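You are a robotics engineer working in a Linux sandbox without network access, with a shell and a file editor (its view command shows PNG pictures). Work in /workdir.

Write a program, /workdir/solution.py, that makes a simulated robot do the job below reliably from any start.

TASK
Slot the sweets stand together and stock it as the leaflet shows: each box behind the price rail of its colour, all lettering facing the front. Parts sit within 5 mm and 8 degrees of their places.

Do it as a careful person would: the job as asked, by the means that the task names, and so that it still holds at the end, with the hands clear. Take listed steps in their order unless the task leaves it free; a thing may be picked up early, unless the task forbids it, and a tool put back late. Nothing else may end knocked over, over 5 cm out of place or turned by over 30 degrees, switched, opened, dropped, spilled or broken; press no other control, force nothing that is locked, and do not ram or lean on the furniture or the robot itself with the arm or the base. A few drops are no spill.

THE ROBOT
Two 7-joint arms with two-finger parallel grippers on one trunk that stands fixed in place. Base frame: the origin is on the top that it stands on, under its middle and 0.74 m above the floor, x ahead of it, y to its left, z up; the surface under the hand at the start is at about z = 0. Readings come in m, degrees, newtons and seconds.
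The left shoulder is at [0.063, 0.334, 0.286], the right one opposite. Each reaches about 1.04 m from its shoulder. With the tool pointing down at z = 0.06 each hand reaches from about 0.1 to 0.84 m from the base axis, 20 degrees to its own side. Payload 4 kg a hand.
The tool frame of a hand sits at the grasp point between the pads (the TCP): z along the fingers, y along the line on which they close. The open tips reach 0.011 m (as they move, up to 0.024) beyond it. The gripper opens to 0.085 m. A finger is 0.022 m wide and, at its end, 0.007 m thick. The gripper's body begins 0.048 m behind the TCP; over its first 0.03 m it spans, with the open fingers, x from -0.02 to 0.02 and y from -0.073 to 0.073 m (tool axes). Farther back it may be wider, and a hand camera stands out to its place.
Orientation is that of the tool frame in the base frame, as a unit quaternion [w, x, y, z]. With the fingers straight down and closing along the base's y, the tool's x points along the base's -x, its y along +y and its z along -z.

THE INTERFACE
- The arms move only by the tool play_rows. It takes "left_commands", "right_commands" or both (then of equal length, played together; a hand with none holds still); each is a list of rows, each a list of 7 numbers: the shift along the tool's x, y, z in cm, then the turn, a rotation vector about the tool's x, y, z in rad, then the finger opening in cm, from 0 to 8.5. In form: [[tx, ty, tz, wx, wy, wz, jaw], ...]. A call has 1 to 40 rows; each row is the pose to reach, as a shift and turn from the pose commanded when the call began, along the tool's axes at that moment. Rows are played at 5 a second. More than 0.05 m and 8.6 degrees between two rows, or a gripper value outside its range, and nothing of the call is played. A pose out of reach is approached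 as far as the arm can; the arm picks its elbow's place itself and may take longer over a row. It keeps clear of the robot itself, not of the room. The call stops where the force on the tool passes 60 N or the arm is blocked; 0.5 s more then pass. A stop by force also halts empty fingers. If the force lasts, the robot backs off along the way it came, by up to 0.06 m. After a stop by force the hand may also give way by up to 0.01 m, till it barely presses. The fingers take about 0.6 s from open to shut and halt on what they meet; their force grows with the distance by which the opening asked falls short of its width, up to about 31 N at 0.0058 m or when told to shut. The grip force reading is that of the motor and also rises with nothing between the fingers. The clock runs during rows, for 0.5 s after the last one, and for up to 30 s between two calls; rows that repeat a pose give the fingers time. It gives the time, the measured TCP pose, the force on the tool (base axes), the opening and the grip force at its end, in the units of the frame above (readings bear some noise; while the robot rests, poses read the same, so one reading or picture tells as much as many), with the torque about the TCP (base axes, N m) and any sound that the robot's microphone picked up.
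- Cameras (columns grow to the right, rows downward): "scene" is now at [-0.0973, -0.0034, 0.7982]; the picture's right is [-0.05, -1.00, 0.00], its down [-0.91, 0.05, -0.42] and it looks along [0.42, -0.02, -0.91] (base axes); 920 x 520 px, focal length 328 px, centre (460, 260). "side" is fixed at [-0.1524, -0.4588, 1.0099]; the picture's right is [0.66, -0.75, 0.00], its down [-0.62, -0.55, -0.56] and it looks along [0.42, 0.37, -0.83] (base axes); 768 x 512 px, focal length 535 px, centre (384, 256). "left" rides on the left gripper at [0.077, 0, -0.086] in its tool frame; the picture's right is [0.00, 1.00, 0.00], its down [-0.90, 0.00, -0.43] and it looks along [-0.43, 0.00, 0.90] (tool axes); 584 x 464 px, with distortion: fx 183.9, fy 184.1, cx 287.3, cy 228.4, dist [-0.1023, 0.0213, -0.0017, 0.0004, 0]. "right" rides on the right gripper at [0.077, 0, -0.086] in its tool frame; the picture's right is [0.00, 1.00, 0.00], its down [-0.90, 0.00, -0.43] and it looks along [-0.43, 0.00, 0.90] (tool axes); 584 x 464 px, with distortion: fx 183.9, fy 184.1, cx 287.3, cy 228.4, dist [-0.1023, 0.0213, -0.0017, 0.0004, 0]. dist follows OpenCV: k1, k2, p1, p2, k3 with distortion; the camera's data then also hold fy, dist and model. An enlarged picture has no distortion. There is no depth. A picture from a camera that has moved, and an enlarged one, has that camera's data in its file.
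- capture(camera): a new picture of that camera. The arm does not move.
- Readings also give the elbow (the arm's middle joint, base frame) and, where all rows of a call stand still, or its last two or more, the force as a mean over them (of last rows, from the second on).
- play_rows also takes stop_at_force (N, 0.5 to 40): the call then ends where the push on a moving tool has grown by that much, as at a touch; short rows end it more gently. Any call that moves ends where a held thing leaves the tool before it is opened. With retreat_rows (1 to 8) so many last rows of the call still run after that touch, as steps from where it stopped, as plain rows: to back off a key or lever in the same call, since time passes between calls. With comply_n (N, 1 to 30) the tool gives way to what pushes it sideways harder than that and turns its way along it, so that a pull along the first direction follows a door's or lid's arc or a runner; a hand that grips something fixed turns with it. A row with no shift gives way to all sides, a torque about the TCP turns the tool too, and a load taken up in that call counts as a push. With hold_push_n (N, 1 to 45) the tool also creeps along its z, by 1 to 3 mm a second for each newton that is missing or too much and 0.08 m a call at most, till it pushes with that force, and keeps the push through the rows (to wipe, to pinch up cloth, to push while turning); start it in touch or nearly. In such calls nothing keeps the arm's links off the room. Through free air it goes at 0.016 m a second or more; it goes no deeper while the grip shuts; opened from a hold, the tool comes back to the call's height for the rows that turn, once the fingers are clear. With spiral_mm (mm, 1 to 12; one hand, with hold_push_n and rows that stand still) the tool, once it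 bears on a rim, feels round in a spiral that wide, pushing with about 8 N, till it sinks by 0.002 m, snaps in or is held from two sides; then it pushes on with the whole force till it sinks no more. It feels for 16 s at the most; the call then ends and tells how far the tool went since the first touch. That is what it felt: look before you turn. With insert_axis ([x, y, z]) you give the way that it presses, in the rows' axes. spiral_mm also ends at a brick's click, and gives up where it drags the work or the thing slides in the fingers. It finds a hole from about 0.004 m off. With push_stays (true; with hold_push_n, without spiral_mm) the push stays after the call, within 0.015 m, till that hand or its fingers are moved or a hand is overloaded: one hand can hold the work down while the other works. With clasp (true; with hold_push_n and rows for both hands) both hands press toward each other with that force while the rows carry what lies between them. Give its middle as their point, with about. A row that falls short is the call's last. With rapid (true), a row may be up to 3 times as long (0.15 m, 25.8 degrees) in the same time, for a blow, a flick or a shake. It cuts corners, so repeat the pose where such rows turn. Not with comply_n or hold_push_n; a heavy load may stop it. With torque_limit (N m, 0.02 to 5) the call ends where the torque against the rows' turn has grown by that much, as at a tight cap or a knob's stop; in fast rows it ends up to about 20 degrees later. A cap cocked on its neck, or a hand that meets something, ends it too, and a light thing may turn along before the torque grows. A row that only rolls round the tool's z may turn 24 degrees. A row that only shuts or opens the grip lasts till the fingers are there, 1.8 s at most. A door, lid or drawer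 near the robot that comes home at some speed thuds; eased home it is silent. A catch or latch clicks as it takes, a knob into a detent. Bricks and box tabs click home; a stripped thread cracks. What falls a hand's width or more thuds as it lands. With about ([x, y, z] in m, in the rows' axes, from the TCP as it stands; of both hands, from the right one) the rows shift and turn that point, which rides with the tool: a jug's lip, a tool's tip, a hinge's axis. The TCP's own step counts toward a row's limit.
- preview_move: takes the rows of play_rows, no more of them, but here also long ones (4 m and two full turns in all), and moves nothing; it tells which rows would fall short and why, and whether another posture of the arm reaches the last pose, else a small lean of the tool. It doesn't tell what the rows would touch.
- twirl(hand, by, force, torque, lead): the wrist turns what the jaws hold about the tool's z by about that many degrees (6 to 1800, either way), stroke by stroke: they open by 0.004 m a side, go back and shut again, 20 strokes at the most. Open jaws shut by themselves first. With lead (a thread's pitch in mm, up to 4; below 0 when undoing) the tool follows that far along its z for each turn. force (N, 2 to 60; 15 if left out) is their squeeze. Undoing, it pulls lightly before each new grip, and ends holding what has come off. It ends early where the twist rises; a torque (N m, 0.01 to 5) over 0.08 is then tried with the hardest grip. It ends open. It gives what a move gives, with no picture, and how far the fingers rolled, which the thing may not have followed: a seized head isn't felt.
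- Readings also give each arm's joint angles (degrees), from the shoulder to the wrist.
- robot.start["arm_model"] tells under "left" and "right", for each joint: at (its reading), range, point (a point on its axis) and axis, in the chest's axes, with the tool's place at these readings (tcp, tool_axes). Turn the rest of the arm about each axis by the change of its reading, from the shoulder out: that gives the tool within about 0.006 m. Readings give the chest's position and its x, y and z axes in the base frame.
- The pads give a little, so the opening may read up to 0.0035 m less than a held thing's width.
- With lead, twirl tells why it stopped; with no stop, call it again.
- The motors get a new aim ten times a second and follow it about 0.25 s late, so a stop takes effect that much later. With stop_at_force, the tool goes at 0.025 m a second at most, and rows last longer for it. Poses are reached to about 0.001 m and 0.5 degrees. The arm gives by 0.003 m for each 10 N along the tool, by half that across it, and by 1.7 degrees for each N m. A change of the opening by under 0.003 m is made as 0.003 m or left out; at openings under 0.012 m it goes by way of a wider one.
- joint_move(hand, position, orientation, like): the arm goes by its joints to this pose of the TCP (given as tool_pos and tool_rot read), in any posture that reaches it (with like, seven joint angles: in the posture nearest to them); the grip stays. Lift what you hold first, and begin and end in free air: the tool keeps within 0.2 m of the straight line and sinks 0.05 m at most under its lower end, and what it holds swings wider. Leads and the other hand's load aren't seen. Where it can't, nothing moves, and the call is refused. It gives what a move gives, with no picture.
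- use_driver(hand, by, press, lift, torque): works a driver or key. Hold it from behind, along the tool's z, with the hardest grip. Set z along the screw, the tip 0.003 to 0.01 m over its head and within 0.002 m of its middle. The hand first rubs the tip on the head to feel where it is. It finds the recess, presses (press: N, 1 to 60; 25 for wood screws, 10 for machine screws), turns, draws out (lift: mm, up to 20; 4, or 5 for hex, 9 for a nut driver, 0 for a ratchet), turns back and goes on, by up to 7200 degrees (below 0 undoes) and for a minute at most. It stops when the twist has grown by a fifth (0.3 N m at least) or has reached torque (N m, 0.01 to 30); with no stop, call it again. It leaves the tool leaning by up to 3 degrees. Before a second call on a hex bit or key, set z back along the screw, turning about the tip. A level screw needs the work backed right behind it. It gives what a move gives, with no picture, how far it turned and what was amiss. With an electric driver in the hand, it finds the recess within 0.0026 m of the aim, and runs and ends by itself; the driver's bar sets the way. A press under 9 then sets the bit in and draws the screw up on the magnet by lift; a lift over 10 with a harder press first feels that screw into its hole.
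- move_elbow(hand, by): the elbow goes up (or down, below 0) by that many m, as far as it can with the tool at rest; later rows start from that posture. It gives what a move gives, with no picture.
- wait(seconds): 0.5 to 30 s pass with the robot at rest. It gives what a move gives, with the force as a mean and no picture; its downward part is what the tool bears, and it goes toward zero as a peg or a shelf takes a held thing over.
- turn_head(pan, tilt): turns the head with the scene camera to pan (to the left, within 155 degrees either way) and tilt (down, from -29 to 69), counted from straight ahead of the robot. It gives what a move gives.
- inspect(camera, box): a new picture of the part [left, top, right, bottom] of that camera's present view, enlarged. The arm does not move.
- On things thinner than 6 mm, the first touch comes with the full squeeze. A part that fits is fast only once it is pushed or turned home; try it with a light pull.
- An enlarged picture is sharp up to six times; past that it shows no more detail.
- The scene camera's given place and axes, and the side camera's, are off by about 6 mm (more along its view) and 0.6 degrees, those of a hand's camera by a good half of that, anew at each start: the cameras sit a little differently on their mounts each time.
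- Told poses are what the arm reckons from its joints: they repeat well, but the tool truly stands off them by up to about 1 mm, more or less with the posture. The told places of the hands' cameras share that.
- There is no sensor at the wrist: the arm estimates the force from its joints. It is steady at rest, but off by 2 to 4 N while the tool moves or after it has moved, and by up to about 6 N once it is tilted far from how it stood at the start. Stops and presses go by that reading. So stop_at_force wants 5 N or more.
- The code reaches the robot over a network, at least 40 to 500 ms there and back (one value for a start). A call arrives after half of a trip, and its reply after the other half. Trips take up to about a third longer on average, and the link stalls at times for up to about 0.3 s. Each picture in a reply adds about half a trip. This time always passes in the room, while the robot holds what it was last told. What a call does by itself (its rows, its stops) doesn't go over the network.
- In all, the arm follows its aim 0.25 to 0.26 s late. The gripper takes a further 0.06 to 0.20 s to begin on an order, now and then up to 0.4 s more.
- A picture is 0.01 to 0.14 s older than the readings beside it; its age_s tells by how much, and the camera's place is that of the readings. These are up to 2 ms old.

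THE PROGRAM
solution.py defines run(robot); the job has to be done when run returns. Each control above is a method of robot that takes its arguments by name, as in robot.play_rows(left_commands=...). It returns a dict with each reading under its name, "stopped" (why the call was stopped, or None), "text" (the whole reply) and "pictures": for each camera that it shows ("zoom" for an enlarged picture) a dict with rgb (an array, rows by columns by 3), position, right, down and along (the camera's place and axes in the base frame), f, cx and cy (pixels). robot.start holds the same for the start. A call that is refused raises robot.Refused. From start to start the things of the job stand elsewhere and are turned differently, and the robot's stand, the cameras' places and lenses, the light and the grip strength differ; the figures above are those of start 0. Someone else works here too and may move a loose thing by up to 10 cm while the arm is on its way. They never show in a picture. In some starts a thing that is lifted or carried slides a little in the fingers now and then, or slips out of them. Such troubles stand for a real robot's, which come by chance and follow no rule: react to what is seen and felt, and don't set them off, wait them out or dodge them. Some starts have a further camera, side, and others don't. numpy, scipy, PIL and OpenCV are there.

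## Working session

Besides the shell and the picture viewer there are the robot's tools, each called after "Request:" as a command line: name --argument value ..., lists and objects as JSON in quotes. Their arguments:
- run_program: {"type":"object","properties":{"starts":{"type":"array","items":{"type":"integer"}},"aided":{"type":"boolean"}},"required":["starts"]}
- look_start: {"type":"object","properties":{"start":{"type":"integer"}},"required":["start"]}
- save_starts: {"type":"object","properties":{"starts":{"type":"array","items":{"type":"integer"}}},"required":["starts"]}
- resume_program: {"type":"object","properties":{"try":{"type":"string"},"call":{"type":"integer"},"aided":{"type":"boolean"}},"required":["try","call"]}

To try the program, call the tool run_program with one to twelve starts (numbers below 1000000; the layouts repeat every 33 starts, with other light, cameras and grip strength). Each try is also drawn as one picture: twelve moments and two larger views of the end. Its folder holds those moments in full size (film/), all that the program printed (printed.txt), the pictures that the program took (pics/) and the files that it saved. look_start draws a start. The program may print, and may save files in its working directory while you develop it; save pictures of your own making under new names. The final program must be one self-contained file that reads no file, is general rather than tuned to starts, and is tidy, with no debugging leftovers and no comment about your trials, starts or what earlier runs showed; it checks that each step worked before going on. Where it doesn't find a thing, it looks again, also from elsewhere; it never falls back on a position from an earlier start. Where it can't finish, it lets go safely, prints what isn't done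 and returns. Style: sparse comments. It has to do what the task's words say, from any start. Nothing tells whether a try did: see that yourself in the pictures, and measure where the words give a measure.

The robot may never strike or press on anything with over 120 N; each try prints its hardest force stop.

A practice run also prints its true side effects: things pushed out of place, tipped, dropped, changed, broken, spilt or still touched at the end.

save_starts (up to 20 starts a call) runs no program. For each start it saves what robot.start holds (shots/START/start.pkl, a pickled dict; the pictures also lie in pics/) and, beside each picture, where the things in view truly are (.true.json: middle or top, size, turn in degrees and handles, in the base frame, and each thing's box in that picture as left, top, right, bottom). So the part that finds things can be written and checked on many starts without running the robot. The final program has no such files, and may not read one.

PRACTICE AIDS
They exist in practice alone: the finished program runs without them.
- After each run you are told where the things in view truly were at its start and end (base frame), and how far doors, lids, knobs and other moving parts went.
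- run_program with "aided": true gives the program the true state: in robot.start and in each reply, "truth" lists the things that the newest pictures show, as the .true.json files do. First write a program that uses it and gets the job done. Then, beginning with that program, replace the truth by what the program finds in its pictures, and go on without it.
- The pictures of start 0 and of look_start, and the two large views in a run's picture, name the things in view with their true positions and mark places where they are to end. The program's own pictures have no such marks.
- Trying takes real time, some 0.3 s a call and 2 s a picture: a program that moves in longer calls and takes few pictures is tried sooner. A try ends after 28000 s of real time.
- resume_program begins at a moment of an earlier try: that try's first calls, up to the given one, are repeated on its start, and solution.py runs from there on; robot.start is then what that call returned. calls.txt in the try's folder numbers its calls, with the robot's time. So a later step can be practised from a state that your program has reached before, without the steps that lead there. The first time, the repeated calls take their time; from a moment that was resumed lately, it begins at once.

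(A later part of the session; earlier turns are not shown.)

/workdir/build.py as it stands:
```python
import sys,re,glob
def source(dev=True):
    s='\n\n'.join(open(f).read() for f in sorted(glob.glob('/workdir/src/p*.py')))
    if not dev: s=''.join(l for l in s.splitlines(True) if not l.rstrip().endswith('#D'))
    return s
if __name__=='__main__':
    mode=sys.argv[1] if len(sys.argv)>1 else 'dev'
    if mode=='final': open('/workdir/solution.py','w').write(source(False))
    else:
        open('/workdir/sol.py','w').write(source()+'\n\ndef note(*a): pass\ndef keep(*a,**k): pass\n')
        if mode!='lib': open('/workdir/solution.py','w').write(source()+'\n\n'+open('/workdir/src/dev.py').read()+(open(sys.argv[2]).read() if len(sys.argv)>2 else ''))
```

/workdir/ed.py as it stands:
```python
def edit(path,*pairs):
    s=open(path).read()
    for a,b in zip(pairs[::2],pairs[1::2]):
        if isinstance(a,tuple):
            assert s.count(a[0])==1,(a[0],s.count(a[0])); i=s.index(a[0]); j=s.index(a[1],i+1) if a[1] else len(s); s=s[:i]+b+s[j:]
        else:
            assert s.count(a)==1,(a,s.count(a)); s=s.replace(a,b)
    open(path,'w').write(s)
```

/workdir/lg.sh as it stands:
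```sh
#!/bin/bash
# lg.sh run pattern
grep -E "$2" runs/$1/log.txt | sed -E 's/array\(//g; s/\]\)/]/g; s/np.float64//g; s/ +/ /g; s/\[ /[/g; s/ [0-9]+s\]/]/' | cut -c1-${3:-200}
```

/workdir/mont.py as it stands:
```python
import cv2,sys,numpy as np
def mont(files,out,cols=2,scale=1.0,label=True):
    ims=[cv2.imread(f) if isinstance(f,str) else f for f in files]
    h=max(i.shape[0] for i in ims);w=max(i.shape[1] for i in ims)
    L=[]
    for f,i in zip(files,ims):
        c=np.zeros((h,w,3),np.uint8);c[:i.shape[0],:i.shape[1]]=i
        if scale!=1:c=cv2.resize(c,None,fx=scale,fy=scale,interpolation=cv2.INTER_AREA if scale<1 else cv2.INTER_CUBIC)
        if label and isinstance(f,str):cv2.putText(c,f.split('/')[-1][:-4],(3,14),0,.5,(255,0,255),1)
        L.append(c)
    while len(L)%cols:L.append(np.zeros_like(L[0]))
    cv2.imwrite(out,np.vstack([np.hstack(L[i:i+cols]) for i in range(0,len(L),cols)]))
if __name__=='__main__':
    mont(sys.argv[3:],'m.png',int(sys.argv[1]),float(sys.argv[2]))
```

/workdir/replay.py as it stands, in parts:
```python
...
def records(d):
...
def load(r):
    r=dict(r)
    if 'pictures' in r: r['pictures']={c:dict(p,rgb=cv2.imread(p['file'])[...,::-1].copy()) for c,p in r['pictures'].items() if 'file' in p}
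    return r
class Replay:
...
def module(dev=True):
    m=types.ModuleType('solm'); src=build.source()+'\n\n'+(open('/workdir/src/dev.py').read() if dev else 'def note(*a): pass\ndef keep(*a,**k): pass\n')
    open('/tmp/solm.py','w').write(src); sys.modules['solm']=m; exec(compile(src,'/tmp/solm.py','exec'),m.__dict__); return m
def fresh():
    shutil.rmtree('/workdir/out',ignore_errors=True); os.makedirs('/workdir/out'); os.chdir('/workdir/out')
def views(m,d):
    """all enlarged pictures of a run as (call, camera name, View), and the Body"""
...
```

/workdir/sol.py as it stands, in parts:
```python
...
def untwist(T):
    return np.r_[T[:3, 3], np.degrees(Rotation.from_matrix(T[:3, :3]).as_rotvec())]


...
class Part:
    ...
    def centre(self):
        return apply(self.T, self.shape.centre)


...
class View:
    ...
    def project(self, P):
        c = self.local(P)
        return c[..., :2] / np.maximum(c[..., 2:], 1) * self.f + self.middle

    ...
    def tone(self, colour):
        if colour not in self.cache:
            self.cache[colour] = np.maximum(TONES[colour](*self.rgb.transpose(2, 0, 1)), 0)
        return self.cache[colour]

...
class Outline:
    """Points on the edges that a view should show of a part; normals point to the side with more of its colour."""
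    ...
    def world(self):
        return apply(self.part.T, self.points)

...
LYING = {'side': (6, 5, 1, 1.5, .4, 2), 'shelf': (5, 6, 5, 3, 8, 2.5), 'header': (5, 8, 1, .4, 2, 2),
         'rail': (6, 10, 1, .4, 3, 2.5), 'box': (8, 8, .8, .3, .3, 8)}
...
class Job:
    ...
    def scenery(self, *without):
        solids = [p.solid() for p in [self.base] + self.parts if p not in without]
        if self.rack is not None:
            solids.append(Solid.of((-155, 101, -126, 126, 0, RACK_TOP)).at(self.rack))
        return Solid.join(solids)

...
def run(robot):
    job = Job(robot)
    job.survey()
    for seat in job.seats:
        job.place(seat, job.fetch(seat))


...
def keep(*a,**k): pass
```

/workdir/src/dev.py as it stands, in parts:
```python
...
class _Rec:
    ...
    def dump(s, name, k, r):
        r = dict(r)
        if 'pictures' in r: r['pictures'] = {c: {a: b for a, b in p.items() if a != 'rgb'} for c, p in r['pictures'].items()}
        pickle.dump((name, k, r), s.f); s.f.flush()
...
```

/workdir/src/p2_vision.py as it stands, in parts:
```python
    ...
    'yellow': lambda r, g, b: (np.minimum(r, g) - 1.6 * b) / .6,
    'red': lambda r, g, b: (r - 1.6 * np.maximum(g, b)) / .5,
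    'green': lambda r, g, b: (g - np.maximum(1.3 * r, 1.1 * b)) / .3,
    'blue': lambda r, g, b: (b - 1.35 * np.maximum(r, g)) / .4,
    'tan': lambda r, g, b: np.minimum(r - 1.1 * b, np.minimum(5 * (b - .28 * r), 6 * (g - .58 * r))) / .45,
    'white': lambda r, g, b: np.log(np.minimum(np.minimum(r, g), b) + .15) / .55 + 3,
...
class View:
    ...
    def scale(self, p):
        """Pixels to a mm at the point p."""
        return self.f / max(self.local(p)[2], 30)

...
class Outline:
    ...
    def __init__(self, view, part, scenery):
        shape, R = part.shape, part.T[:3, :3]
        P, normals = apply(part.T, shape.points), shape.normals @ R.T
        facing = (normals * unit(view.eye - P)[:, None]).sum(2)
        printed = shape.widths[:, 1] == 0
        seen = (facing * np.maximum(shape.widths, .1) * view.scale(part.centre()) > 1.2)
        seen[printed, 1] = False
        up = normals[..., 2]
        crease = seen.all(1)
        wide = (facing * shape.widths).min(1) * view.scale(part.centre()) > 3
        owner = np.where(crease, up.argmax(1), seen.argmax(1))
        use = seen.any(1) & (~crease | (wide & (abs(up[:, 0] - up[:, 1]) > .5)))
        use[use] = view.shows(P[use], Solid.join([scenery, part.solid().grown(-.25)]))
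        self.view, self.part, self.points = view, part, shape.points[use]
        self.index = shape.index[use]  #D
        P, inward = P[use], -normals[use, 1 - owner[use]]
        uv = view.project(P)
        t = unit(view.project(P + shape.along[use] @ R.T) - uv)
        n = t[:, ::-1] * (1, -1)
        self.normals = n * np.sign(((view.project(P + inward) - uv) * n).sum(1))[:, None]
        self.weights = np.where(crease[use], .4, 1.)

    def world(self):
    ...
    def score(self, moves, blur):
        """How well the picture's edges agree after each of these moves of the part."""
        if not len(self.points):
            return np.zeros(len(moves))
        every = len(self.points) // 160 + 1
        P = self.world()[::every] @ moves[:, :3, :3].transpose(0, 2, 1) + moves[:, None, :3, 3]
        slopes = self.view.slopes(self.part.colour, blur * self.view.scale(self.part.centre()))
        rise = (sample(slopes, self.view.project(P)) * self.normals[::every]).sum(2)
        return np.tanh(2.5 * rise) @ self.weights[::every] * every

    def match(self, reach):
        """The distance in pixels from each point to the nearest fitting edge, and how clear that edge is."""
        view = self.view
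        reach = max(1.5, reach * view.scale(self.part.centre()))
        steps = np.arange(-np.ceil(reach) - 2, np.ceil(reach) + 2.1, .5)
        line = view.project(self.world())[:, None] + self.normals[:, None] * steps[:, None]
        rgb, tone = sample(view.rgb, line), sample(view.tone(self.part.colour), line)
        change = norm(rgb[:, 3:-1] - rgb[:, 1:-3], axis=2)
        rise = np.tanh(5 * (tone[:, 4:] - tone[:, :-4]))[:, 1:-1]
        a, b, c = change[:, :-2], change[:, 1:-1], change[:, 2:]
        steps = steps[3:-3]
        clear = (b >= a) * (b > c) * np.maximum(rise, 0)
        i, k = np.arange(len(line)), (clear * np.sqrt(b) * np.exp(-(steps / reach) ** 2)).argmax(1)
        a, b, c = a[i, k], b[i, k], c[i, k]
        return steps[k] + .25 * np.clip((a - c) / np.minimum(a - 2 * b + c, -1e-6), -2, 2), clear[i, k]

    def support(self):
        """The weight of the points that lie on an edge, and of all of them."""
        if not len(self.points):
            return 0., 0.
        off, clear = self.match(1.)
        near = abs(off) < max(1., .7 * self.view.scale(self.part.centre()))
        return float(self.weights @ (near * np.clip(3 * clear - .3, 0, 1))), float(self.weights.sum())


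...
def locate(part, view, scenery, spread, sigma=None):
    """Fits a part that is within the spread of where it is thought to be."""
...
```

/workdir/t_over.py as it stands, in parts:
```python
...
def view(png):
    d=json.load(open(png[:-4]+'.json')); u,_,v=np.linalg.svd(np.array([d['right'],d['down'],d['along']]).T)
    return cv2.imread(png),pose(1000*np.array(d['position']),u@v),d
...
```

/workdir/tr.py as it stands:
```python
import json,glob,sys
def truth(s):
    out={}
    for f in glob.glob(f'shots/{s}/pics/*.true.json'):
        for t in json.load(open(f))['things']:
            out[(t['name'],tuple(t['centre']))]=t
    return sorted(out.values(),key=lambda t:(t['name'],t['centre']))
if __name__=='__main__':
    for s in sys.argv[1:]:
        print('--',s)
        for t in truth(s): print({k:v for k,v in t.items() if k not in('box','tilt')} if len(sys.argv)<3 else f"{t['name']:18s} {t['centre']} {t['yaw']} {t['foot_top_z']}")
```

View /workdir/m.png

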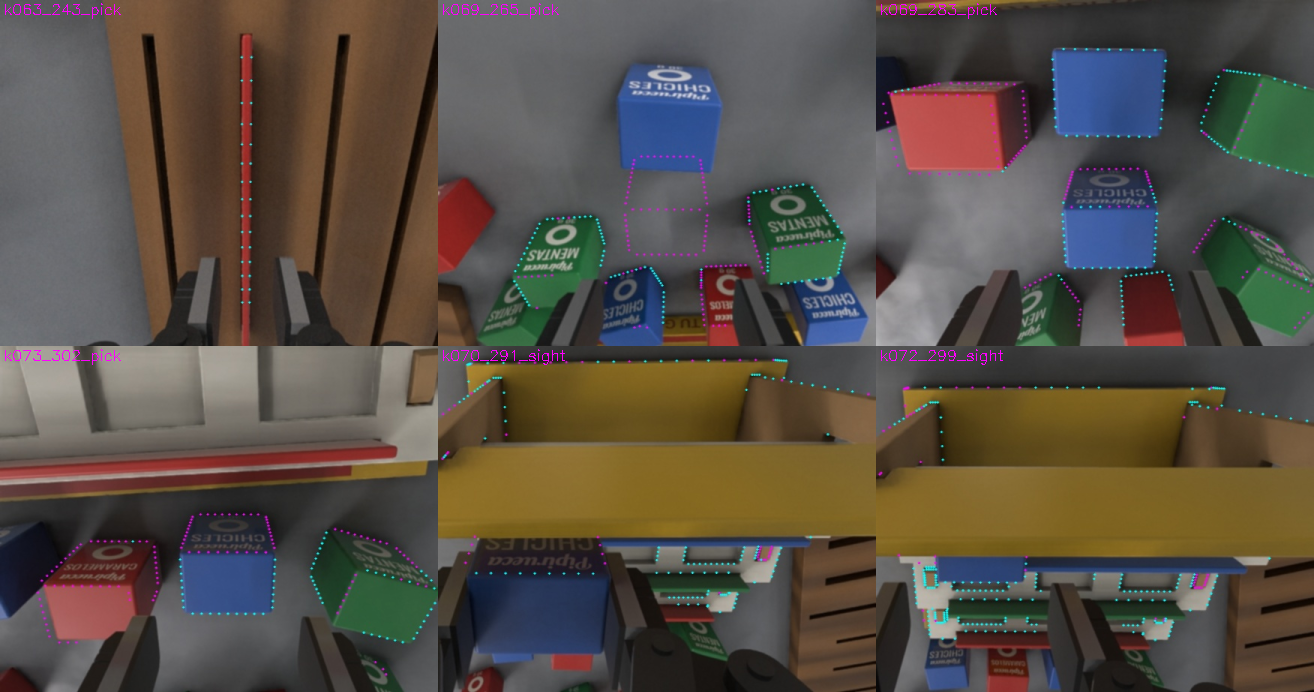

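```bash
cd /workdir && ./lg.sh 008_start16 "." 190 | sed -n '/plan left side/,/PLACED left/p' | grep -v keep; python3 - <<'E'
import replay,numpy as np
R=replay.records('/workdir/runs/008_start16')
for i in (45,46,55,56,57,66,67):
    n,k,r=R[i]; c=k.get('right_commands'); print(i,n,len(c) if c else '',np.round(c[-1],3) if c else '',k.get('stop_at_force'),r['right_tool_pos'],r['right_joint angles'],r['right_moment'],r['t'])
print(R[56][2]['text'][:900])
E
```

```text
[25 53s] plan left side right cost 5.8 at [445. -209. 5. -0. -0. -107.] G [23. 0. 99.] [0.26 0. -0.97] [-1. 0. -0.3] 24 0 25
[26 72s] route right 0 1 0 [23. 27. 0. 101. 13. 62. 42.] joints
[28 79s] track tan side [0.95 168.38] [0.94 -1.31 0.29 -0.48 0.06 -0.04]
[28 79s] track tan side [0.86 125.38] [1.23 -0.58 1.31 -0.47 0.27 -0.03]
[31 83s] at grasp [0.02 0.35 0.23 -0. -0.3 0.06] [-0.7 -0.7 0.2]
[32 84s] gripped 8.0 [-1.4 -0.5 0.2] [-0.11 0.06 0.07 0.06 0.03 0.12]
[34 88s] route right 160 1 0 [63. 56. -0. 44. 14. 74. 114.] joints
[37 92s] witness scene [0.52 0.78 145.65]
[37 92s] sight whole [0.98 0.18 0.34 -0.15 0.1 -0.01] play [-0.76 0.72 -0.38 -0.01 -0.42 -0.14] supports [] error [-0.3 0.77 60.81 0.32 -0.38 0.08]
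[40 95s] sight whole [0.33 0.28 0.16 -0.08 0.03 0. ] play [0.05 0.32 0.02 0.01 0.08 -0. ] supports [] error [-0.33 0.65 17.07 0.36 0.15 0.06]
[41 96s] align [-0.45 0.56 0.16 0.32 0.13 0.07] [0.46 0.68]
[42 97s] align [-0.36 -0.59 -0.35 -0.25 0.13 -0.01] [0.36 0.6 ]
[43 98s] align [-0.16 -0.4 0.16 -0.14 0.13 0.01] [0.16 0.41]
[44 99s] align [-0.16 -0.4 0.06 -0.14 0.13 0.01] [0.16 0.41]
[46 102s] stop: play_rows stopped in row 7 (right hand): the force on the tool changed by as much as was asked; the commanded pose now lies on the row's line, as far along as t
[46 102s] pushed [0.9 0.53 12.14 -0.02 -0.44 0.02] [-1.5 -1.5 1.1] [0.44 0.11 -0.16 0.06 -0.29 -0.09]
[47 102s] sight whole [-0.04 -0.15 -0.11 -0.03 0.01 -0.02] play [-0.02 0.08 0.14 0.09 -0.06 -0.09] supports [] error [0.97 0.4 12.16 -0.19 -0.47 0.17]
[50 103s] witness scene [0.51 0.75 125.91]
[50 103s] sight whole [-0.2 -0.01 -0.27 -0. -0.03 0.06] play [-0.58 -0.32 1.07 -0.13 0.42 -0.16] supports [] error [0.9 -0.19 18.77 -0.1 0.36 0.28]
[51 104s] align [0.4 -0.52 -0.3 -0.13 -0.08 0.23] [0.42 0.92]
[52 105s] align [-0.5 -0.74 0.59 -0.18 -0.08 -0.24] [0.52 1.17]
[53 106s] align [0.68 0.66 0.11 -0.18 -0.06 -0.24] [0.7 1.1]
[54 107s] align [0.38 0.22 -0.69 0.34 -0.07 0.17] [0.39 0.53]
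[56 111s] stop: play_rows stopped in row 12 (right hand): the force on the tool changed by as much as was asked; the commanded pose now lies on the row's line, as far along as 
[56 111s] pushed [2.87 -0.34 5.94 0.13 0.27 0.03] [-1.4 -1.5 1. ] [-3.88 -0.77 0.95 -0.08 0.19 0.07]
[57 113s] pushed [3.88 0.16 4.7 0.13 0.16 0.03] [-1.6 -3.1 12. ] [-4.61 -0.26 1.3 -0.08 0.07 0.07]
[58 113s] sight whole [0.18 0.07 0.16 -0.03 0.04 -0.03] play [0.04 0.23 -0.21 0.05 0.26 0.12] supports [] error [3.17 0.56 4.85 0.26 0.34 -0.02]
[61 114s] witness scene [0.42 0.77 127.26]
[61 114s] sight whole [-0.11 0.04 -0.24 -0. -0.03 0.01] play [0.04 -0.01 -0.38 -0.2 2.51 0.01] supports [] error [-1.44 0.21 12.59 0.37 2.99 -0.05]
[62 116s] align [4.46 -0.74 0.2 0. 0.14 -0.09] [4.47 0.9 ]
[63 116s] align [0.37 -0.41 -1.41 -0.11 0.14 -0.11] [0.38 0.6 ]
[64 117s] align [0.57 0.57 0.9 0. 0.14 -0.09] [0.57 0.73]
[65 118s] align [-0.93 -0.42 -0.41 0. 0.14 -0.09] [0.94 0.58]
[67 122s] stop: play_rows stopped in row 14 (right hand): the force on the tool changed by as much as was asked; the commanded pose now lies on the row's line, as far along as 
[67 122s] pushed [0.85 0.4 1.37 -0.13 -0.19 0. ] [-1.5 0.4 0.8] [-4.19 -0.21 1.31 0.24 -0.02 0.23]
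[71 125s] witness scene [0.25 0.66 187.43]
[71 125s] sight whole [-0.12 -0.36 0.14 -0.05 -0.06 -0.05] play [0.38 0.42 1.16 0.09 0.14 0.09] supports [] error [0.38 0.42 1.16 0.09 0.14 0.09]
[71 125s] PLACED left side [0.38 0.42 1.16 0.09 0.14 0.09]
45 play_rows 1 [-0.005  0.025  0.003 -0.001 -0.001  0.     0.   ] None [0.4407, 0.2582, 0.1244] [61.8, 58.7, -2.9, 46.4, 17.0, 69.3, 111.7] [0.12, 0.01, -0.06] 99.7
46 play_rows 14 [ 0.533  0.006  2.04   0.     0.    -0.     0.   ] 6 [0.4397, 0.2581, 0.119] [62.4, 58.7, -1.4, 47.2, 15.7, 68.2, 112.0] [0.16, 0.0, 0.0] 101.7
55 play_rows 1 [ 0.016 -0.004 -0.046  0.002  0.     0.002  0.   ] None [0.4372, 0.2576, 0.1245] [62.4, 57.8, -1.6, 48.3, 15.8, 67.7, 111.6] [0.2, 0.13, 0.07] 108.0
56 play_rows 13 [ 0.527  0.007  1.998  0.     0.    -0.     0.   ] 6 [0.4416, 0.2571, 0.1131] [62.0, 59.0, -1.8, 47.7, 15.8, 67.4, 111.8] [0.23, 0.02, -0.01] 111.0
57 play_rows 6 [ 0.241  0.003  0.913  0.     0.    -0.     0.   ] 12 [0.4424, 0.2576, 0.1119] [62.0, 59.2, -1.8, 47.6, 15.9, 67.3, 111.7] [0.03, 0.2, 0.07] 112.8
66 play_rows 1 [-0.072  0.036 -0.004 -0.    -0.001 -0.001  0.   ] None [0.4383, 0.258, 0.1237] [63.9, 57.7, -0.5, 49.2, 17.8, 66.8, 109.6] [0.2, -0.2, 0.01] 119.0
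67 play_rows 14 [ 0.637  0.015  1.984  0.    -0.     0.     0.   ] 6 [0.4386, 0.2582, 0.1079] [64.1, 58.5, -0.3, 50.6, 18.3, 64.7, 108.8] [-0.1, -0.13, -0.07] 122.5
t: 111.0
left_tool_pos: [0.2594, 0.3284, 0.6219]
left_tool_rot: [0.183, -0.683, 0.683, -0.182]
left_ft_force: [0.8, -1.2, -0.4]
left_moment: [0.16, -0.03, -0.09]
left_grip_width: 0.0853
left_gripper_force: 0.0
left_joint angles: [2.0, -24.8, 0.2, 69.8, 1.1, 105.2, 88.8]
left_elbow: [-0.116, 0.3411, 0.6681]
right_tool_pos: [0.4416, 0.2571, 0.1131]
right_tool_rot: [0.127, 0.001, 0.992, -0.001]
right_ft_force: [-1.4, -1.5, 1.0]
right_moment: [0.23, 0.02, -0.01]
right_grip_width: 0.008
right_gripper_force: 34.3
right_joint angles: [62.0, 59.0, -1.8, 47.7, 15.8, 67.4, 111.8]
right_elbow: [0.2341, -0.0141, 0.503]
right joints allow a turn about the tool's z of: [310.0, -70.0]
chest position: [0.0, -0.0, 0.2858]
chest axes: [[1.0, 0.0, 0.0], [0.0, 1.0, 0.0], [0.0, 0.0, 1.0]]
head pan, tilt: [-0.1, 66.1]
stopped in row 12 (right hand): the force on the tool changed by as much as was asked; the c
```

```bash
cd /workdir && ./lg.sh 008_start10 "sight whole|witness|keep .*sight" 210 | sed -n '14,40p'; ls runs/008_start10/film | head -20; python3 - <<'E'
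import replay,numpy as np
R=replay.records('/workdir/runs/008_start16')
print(R[56][2]['text'][800:])
print(R[46][2]['text'][800:])
E
d=runs/008_start10;  python3 mont.py 2 1 $d/k022* $d/k023* $d/k025* $d/k027*
```

```text
[64 111s] keep 20 sight [0.76 160.09 0.75 265.83]
[67 114s] sight whole [0.14 0.27 -0.1 0.02 0.01 0.03] play [0.52 0.31 -0.03 -0.07 0.16 0.03] supports [] error [-0.81 0.25 16.72 -0.14 0.06 0.15]
[67 114s] keep 21 sight [0.84 103.41 0.79 114.57]
[78 126s] witness left [0.37 0.57 310.21]
[78 126s] sight whole [-0.09 -0.13 0.23 0.03 0.01 -0.02] play [0.48 0.58 2.11 4.06 0.09 -0.12] supports [] error [0.49 0.56 2.11 4.06 0.09 -0.13]
[78 126s] keep 22 sight [0.74 92.75 0.78 220.49]
[78 126s] keep 23 sight [0.78 150.53 0.72 239.33]
[90 145s] sight whole [0.14 0.33 0.18 0.01 0.05 -0.04] play [0.11 -0.53 -0.14 0.06 0.02 0.02] supports [[0.19, -0.14, 0.01, 0.42, 0.01, -0.05], [-0.04, -0.04, 0. , 0.07, -0. , -0.02]] error [-18.5 0.23 59.88 0.
[90 145s] keep 25 sight [1. 79.4 0.72 79.78]
[93 148s] sight whole [0.19 -0.73 0.3 -0.01 0.07 0.03] play [0.13 0.3 0.06 -0.03 0.04 0.06] supports [[0.17, 0.25, 0.03, -0.04, 0.01, -0.01], [0., 0., 0., 0., 0., 0.]] error [0.05 0.55 16.81 -0.04 0.01 -0.12]
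[93 148s] keep 26 sight [1. 79.4 0.76 61.62]
[98 155s] sight whole [0.32 0.45 -0.52 0.06 -0.02 0.09] play [-0.38 0.61 -0.21 0.44 0.13 -0.11] supports [[0.05, -0.53, 0.04, 0.01, -0. , 0.01], [0., 0., 0., 0., 0., 0.]] error [-0.39 0.89 -0.21 0.43 0.11 -0.09
[98 155s] keep 27 sight [1. 135.2 0.76 130.95]
[112 174s] sight whole [-0.44 -0.09 0.35 -0.01 0.03 -0. ] play [0.28 -0.46 -1.05 0.18 -0.36 -0.03] supports [[0.12, 0.09, 0.01, 0.02, 0. , 0.07], [0.06, 0.05, -0. , -0.05, 0. , 0.02]] error [-17.87 0.23 60.27 -
[112 174s] keep 29 sight [0.93 65.16 0.75 104.22]
[115 176s] sight whole [0.17 -0.19 -0.19 -0.06 -0.01 -0.03] play [0.21 0.03 0.18 0.03 -0.17 -0.01] supports [[0.16, -0.12, 0.01, -0.05, 0. , 0.07], [0., 0., 0., 0., 0., 0.]] error [0.37 0.03 17.58 -0.04 0.06 -0
[115 176s] keep 30 sight [1. 73.8 0.89 146.39]
[118 179s] sight whole [0.26 -0.1 0.2 0.01 0.02 -0.01] play [0.16 0.29 -0.12 -0.01 0.11 0.02] supports [[-0.02, 0.05, -0. , 0.28, 0. , 0.03], [0., 0., 0., 0., 0., 0.]] error [0.17 1.42 14.01 0.04 0.07 -0.08]
[118 179s] keep 31 sight [1. 73.4 0.89 144.62]
[120 180s] sight whole [-0.21 0.01 -0.29 -0.05 -0. -0.01] play [-0.37 -0.02 -0.16 0.08 -0.29 -0.08] supports [[0.09, -0.07, 0. , -0.33, -0. , -0. ], [0., 0., 0., 0., 0., 0.]] error [0.31 -0.41 19.15 -0.18 0.12 
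[120 180s] keep 32 sight [1. 73.8 0.91 148.76]
[127 186s] sight whole [0.2 0.15 0.11 0.03 -0. 0.02] play [0.44 0.2 0.01 -0.01 0.13 0.03] supports [[0.03, 0.06, -0.01, 0.1 , 0. , -0.03], [0., 0., 0., 0., 0., 0.]] error [-0.12 -0.24 15.84 -0.21 -0.35 0.02]
[127 186s] keep 33 sight [1. 73.4 0.89 145.88]
[129 187s] sight whole [-0.14 -0.18 0.02 -0.02 0. 0.01] play [-0.24 -0.13 -0.34 -0.01 -0.22 -0.03] supports [[0.04, -0.02, -0.01, 0. , -0. , 0.03], [0., 0., 0., 0., 0., 0.]] error [0.06 -0.34 18.96 -0.28 -0.36 
[129 187s] keep 34 sight [1. 73.8 0.91 148.76]
[136 193s] sight whole [-0.32 0.19 -0. 0. -0.01 -0.01] play [-0.05 -0.22 0.17 0.02 -0.04 -0.05] supports [[0.03, -0.14, -0. , -0.2 , -0.01, 0.02], [0., 0., 0., 0., 0., 0.]] error [0.35 -0.15 16. -0.37 -0.31 0.0
[136 193s] keep 35 sight [1. 73.37 0.9 147.27]
00_0s.png
01_16s.png
02_36s.png
03_63s.png
04_84s.png
05_100s.png
06_121s.png
07_144s.png
08_172s.png
09_193s.png
10_230s.png
11_264s.png
, 66.1]
stopped in row 12 (right hand): the force on the tool changed by as much as was asked; the commanded pose now lies on the row's line, as far along as the tool got
]
stopped in row 7 (right hand): the force on the tool changed by as much as was asked; the commanded pose now lies on the row's line, as far along as the tool got
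```

View /workdir/m.png

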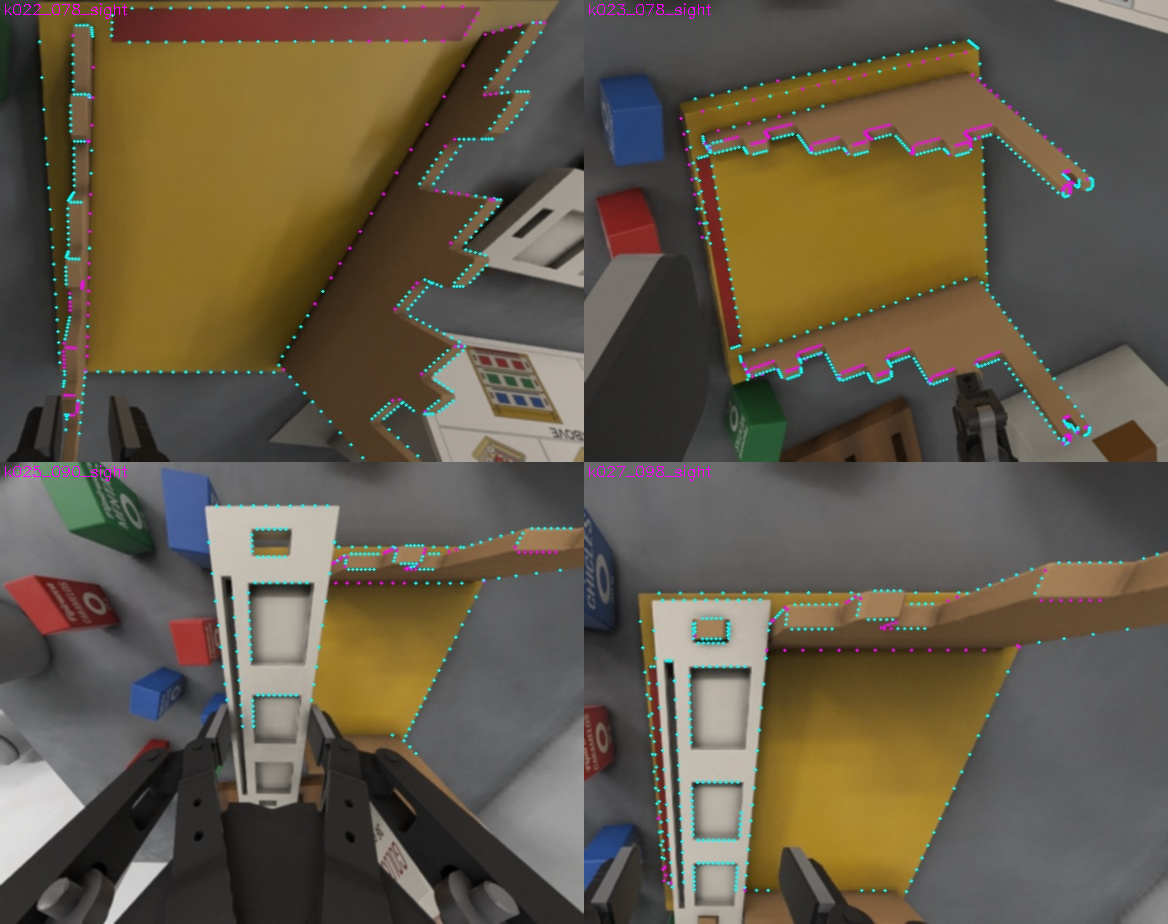

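```bash
cd /workdir && cat > t_lean.py <<'E'
import replay,sys,os,cv2,numpy as np
from mont import mont
m=replay.module(False); ims=[]
for d,calls in (('runs/008_start10',(77,78)),('runs/008_start2',(73,74))):
  V,body=replay.views(m,d)
  for n,c,v in V:
    if n in calls:
        im=np.clip(v.rgb[...,::-1]*150,0,255).astype(np.uint8); print(n,c,im.shape)
        ims.append(im[:,:150] if c=='right' else im[250:,130:])
ims=[cv2.resize(i,None,fx=2,fy=2,interpolation=cv2.INTER_CUBIC) for i in ims]
a=np.hstack([ims[0],ims[2]]); b=np.vstack([ims[1],ims[3]])
H=max(a.shape[0],b.shape[0]); o=np.zeros((H,a.shape[1]+b.shape[1],3),np.uint8); o[:a.shape[0],:a.shape[1]]=a; o[:b.shape[0],a.shape[1]:]=b
cv2.imwrite('m.png',o)
E
python3 t_lean.py
```

```text
77 right (462, 584, 3)
78 left (462, 584, 3)
73 right (462, 584, 3)
74 left (462, 584, 3)
```

View /workdir/m.png

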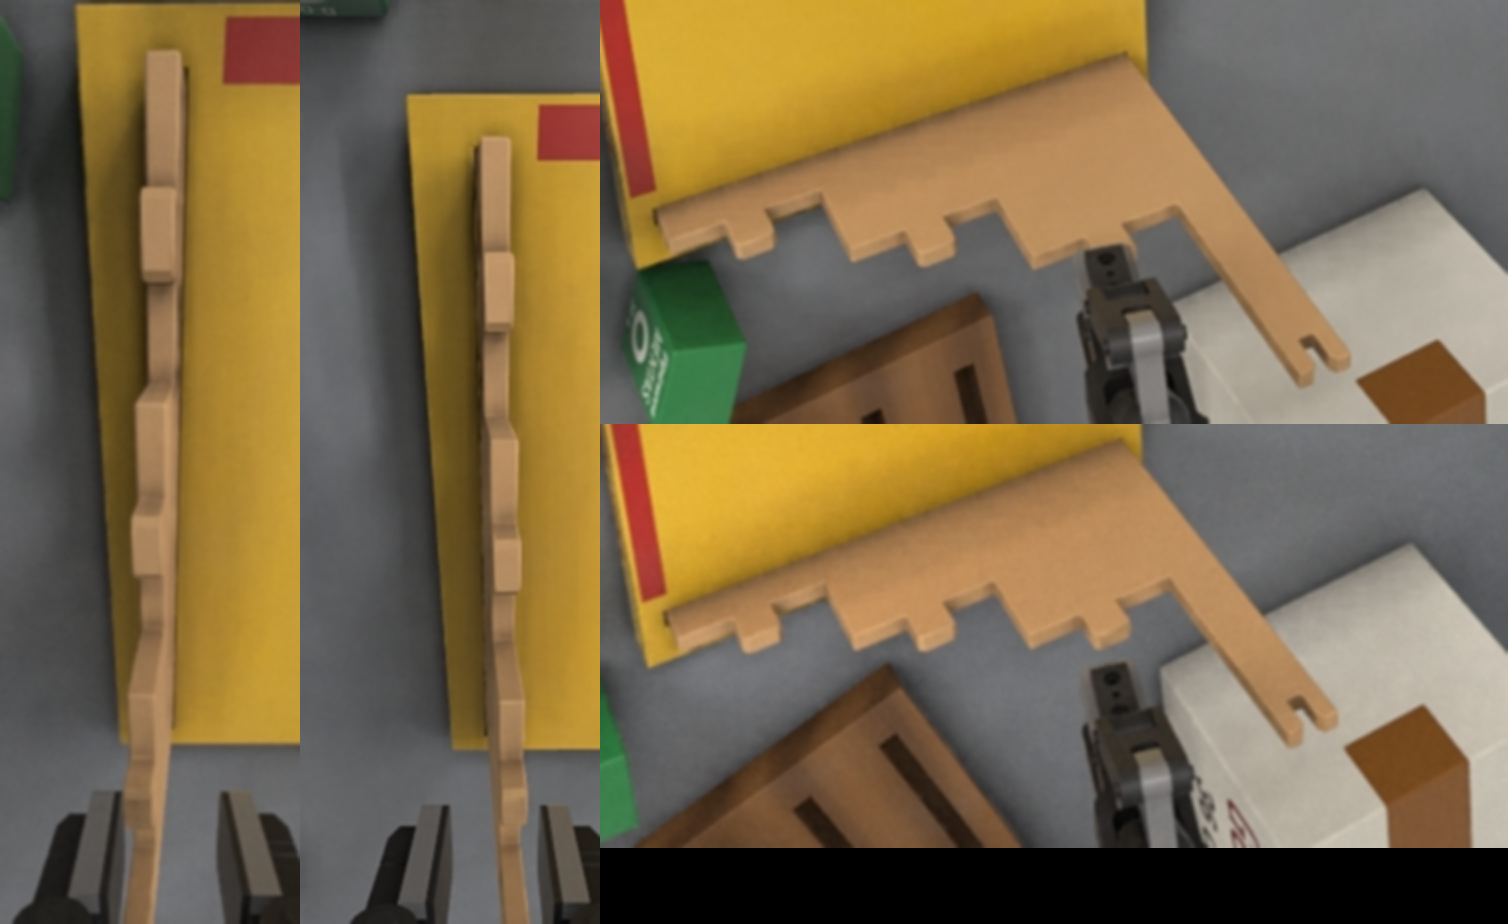

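```bash
cd /workdir && cat > t_px.py <<'E'
import replay,numpy as np
m=replay.module(False)
V,body=replay.views(m,'runs/008_start12')
v=[w[2] for w in V if w[0]==302][0]
for name,(x,y) in dict(bluetop=(305,310),blueface=(275,240),table=(300,400),redtop=(120,360),redface=(190,300),redside=(200,350),greentop=(530,350),greenside=(440,320),greenface=(480,268),baseyellow=(300,180),shelf=(300,100),side=(565,50)).items():
    print(name,np.median(v.rgb[y-3:y+4,x-3:x+4].reshape(-1,3),0).round(2))
for d,n in (('runs/008_start16',243),('runs/008_start10',77),('runs/008_start2',73)):
  V,body=replay.views(m,d); v=[w[2] for w in V if w[0]==n][0]
  for name,(x,y) in (dict(rack=(280,100),rail=(328,150),table=(50,200)) if n==243 else dict(yellow=(250,200),strip=(200,25 if n==77 else 62),side=(470,200),sidetop=(82,60) if n==77 else (98,90),table=(20,300))).items():
    print(d[-7:],name,np.median(v.rgb[y-2:y+3,x-2:x+3].reshape(-1,3),0).round(2))
E
python3 t_px.py; python3 - <<'E'
from tr import truth
print({(t['name'],t['tilt']) for s in range(20) for t in truth(s) if t['name']!='white shelf'})
E
```

```text
bluetop [0.52 0.76 1.28]
blueface [0.34 0.36 0.43]
table [0.83 0.83 0.86]
redtop [1.6  0.87 0.85]
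redface [0.56 0.32 0.34]
redside [0.72 0.42 0.43]
greentop [0.46 0.92 0.57]
greenside [0.29 0.59 0.37]
greenface [0.73 0.73 0.65]
baseyellow [0.79 0.3  0.27]
shelf [1.16 1.11 1.04]
side [1.25 0.98 0.7 ]
start16 rack [0.74 0.54 0.43]
start16 rail [1.52 0.45 0.42]
start16 table [1.01 1.02 1.04]
start10 yellow [1.38 1.12 0.44]
start10 strip [1.09 0.43 0.4 ]
start10 side [0.78 0.56 0.34]
start10 sidetop [1.13 0.88 0.62]
start10 table [0.5 0.5 0.5]
_start2 yellow [1.43 1.14 0.44]
_start2 strip [1.16 0.43 0.4 ]
_start2 side [0.96 0.95 0.96]
_start2 sidetop [1.23 0.96 0.67]
_start2 table [0.6  0.61 0.61]
{('green price rail', 0), ('stepped side', 0), ('mint box', 0), ('red price rail', 0), ('gum box', 0), ('toffee box', 0), ('blue price rail', 0)}
```

```bash
cd /workdir && mkdir -p old && cp -r src old/src008 && cat > t_grab.py <<'E'
"""records the inputs of track() in a replay"""
import replay,sys,pickle,os,copy
out=[]
for d in sys.argv[1:]:
    R=replay.Replay('/workdir/'+d); replay.fresh(); m=replay.module()
    old=m.Job.track
    def track(self,part,view):
        out.append((d[-7:],R.i,part.kind,part.colour,part.T.copy(),view,self.scenery(part))); return old(self,part,view)
    m.Job.track=track; m.run(R); os.chdir('/workdir'); print(d,R.i,len(R.rec))
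    for o in out: o[5].cache={}
    pickle.dump(out,open('/workdir/tr_%s.pkl'%d[-7:],'wb')); out=[]
E
(python3 t_grab.py runs/008_start12 ; python3 t_grab.py runs/008_start16) 2>&1 | grep -v "^ \|Trace"
```

```text
solm.Setback: the blue box is not where it was

sim 426 s, real 43 s, cpu 47
runs/008_start12 302 303
solm.Setback: the blue box is not where it was

sim 396 s, real 37 s, cpu 39
runs/008_start16 265 266
```

```bash
cd /workdir && python3 - <<'E'
from ed import edit
edit('src/p2_vision.py',("    'red': lambda","    'tan': lambda"),
"""    'red': lambda r, g, b: (r - 1.2 * np.maximum(g, b) - 1.2 * abs(g - b)) / .7,
    'green': lambda r, g, b: (g - 1.07 * np.maximum(r, b)) / .3,
    'blue': lambda r, g, b: (b - 1.1 * np.maximum(r, g)) / .5,
""",
"        self.weights = np.where(crease[use], .4, 1.)\n","        self.crease = crease[use]\n        self.weights = np.where(self.crease, .4, 1.)\n",
"        return np.tanh(2.5 * rise) @ self.weights[::every] * every","        rise = np.where(self.crease[::every], np.maximum(rise, -.5 * rise), rise)\n        return np.tanh(2.5 * rise) @ self.weights[::every] * every",
"        a, b, c = change[:, :-2], change[:, 1:-1], change[:, 2:]\n","        rise[self.crease] = np.maximum(rise, -.5 * rise)[self.crease]\n        a, b, c = change[:, :-2], change[:, 1:-1], change[:, 2:]\n",
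"near = abs(off) < max(1., .7 * self.view.scale(self.part.centre()))","near = abs(off) < max(1., .8 * self.view.scale(self.part.centre()))")
E
cat > t_track.py <<'E'
import replay,pickle,sys,os,cv2,numpy as np
from mont import mont
replay.fresh(); m=replay.module()
for f in ('tr_start12','tr_start16'):
    last=None; group=[]
    for d,n,k,c,T,v,sc in pickle.load(open('/workdir/'+f+'.pkl','rb')):
        p=m.Part(k,c,T); r=m.locate(p,v,sc,m.LYING[k])
        print(d,n,c,k,np.round(r,2),m.untwist(m.inv(T)@p.T).round(1))
        if k=='box':
            group=group+[p] if n==last else [p]; last=n
            m._N[1]=n+1000*(f[-1]=='6'); m.keep('t',v,group)
E
python3 t_track.py | grep -v "rail\|side\|head"; python3 mont.py 3 0.9 out/k*
```

```text
start12 81 white shelf [  1.  114.6] [-0.8 -3.1  2.   0.1  0.1  0. ]
start12 103 white shelf [  1.  118.6] [ 2.6  1.3  2.1 -0.7 -0.   0.2]
start12 127 white shelf [  0.98 116.6 ] [ 0.9 -2.2  1.6  0.3 -0.4 -0.1]
start12 283 blue box [ 0.88 50.58] [-1.8 -4.2 -1.3 -0.2  0.2  0.7]
start12 283 red box [ 0.55 33.7 ] [-1.1  2.7 -1.   0.  -0.2  1.1]
start12 283 red box [ 1. 21.] [-4.4  1.1 -0.2  0.  -0.   0.3]
start12 283 green box [ 0.89 26.43] [-3.   4.  -0.  -0.   0.1  0.6]
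start12 283 green box [ 0.99 42.95] [-3.4  3.  -0.4  0.1  0.   3.3]
start12 283 green box [ 0.64 12.23] [-1.3 -1.9 -0.  -0.   0.  -0.8]
start12 283 blue box [ 1. 34.] [ 1.8 -2.6  0.2 -0.   0.   2.4]
start12 302 blue box [ 0.67 38.75] [-0.2  0.1 -0.6 -0.   0.1  0.1]
start12 302 red box [ 0.53 24.57] [-0.9  3.3 -0.1  0.1 -0.1  0.8]
start12 302 green box [ 0.85 44.18] [ 0.9 -0.  -1.4  0.1 -0.  -1. ]
start16 109 white shelf [  1.  131.6] [-0.6  0.2  0.6 -0.  -0.3  0. ]
start16 109 white shelf [  1.  121.6] [-1.   0.2  0.5  0.   1.3 -0. ]
start16 131 white shelf [  0.97 169.2 ] [ 0.3 -0.1 -0.3 -0.1  0.4  0. ]
start16 131 white shelf [ 1.  80.2] [-0.1  0.9 -1.   0.3  0.3  0.1]
start16 153 white shelf [  0.99 171.2 ] [ 0.2 -0.1  0.  -0.   0.2 -0. ]
start16 265 blue box [0.02 1.  ] [-6.   6.1 -0.   0.   0.  -2.1]
start16 265 red box [ 0.6  13.43] [ 1.4  1.4  0.   0.  -0.   0.4]
start16 265 green box [ 0.85 36.03] [-5.4  0.6 -1.2  0.2 -0.1 -0.3]
start16 265 green box [ 0.95 55.18] [-1.7 -1.2 -1.5 -0.   0.1  4.6]
start16 265 blue box [ 0.93 24.47] [ 3.6 -1.7 -0.  -0.1  0.  -1.3]
```

View /workdir/m.png

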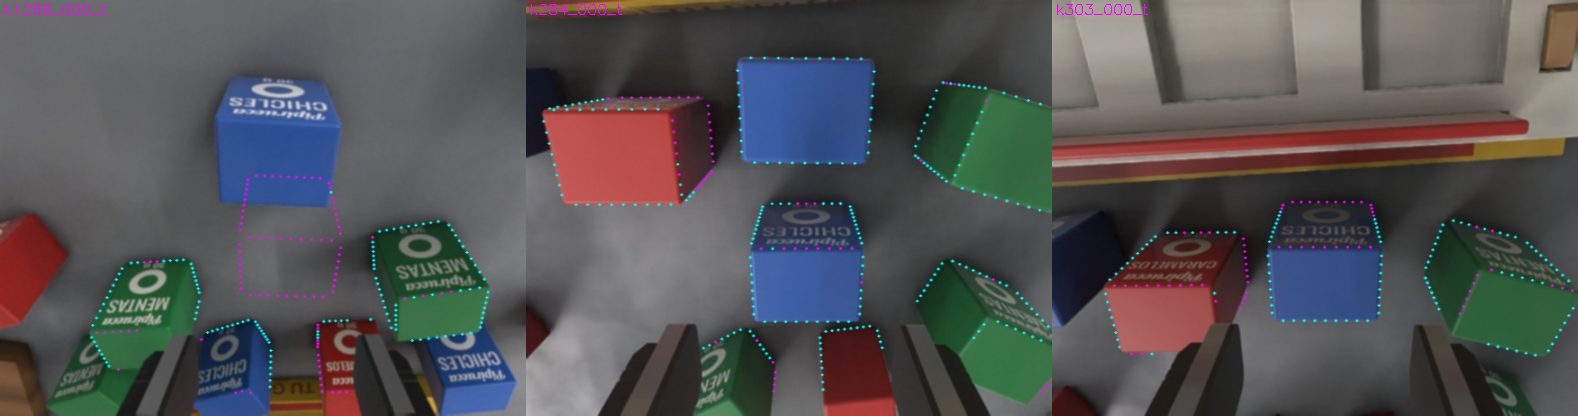

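```bash
cd /workdir && python3 - <<'E'
from tr import truth
import collections
print(collections.Counter((t['name'],tuple(t['size'])) for s in range(20) for t in truth(s)))
E
cat > t_red.py <<'E'
import replay,pickle,sys,os,cv2,numpy as np
from mont import mont
replay.fresh(); m=replay.module(); ims=[]
for d,n,k,c,T,v,sc in pickle.load(open('/workdir/tr_start12.pkl','rb')):
    if k=='box' and c=='red':
        p=m.Part(k,c,T); r=m.locate(p,v,sc,m.LYING[k])
        if r[0]>.9: continue
        uv=v.project(p.centre()); x0,y0=np.maximum(np.int32(uv)-(130,100),0)
        for im in (np.clip(v.rgb[...,::-1]*130,0,255),np.dstack([np.clip(v.tone('red')*200,0,255)]*3)):
            im=cv2.resize(im.astype(np.uint8)[y0:y0+200,x0:x0+260],None,fx=2.5,fy=2.5,interpolation=cv2.INTER_CUBIC)
            for q in v.project(m.Outline(v,p,sc).world()): cv2.circle(im,tuple(np.int32((q-(x0,y0)+.5)*2.5)),1,(255,255,0),-1)
            ims.append(im)
mont(ims,'/workdir/m.png',2)
E
python3 t_red.py
```

```text
Counter({('mint box', (0.04, 0.03, 0.056)): 60, ('toffee box', (0.04, 0.03, 0.056)): 60, ('white shelf', (0.22, 0.056, 0.012)): 60, ('gum box', (0.04, 0.03, 0.056)): 40, ('stepped side', (0.204, 0.008, 0.2)): 40, ('blue price rail', (0.17, 0.004, 0.026)): 20, ('green price rail', (0.17, 0.004, 0.026)): 20, ('red price rail', (0.17, 0.004, 0.026)): 20})
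```

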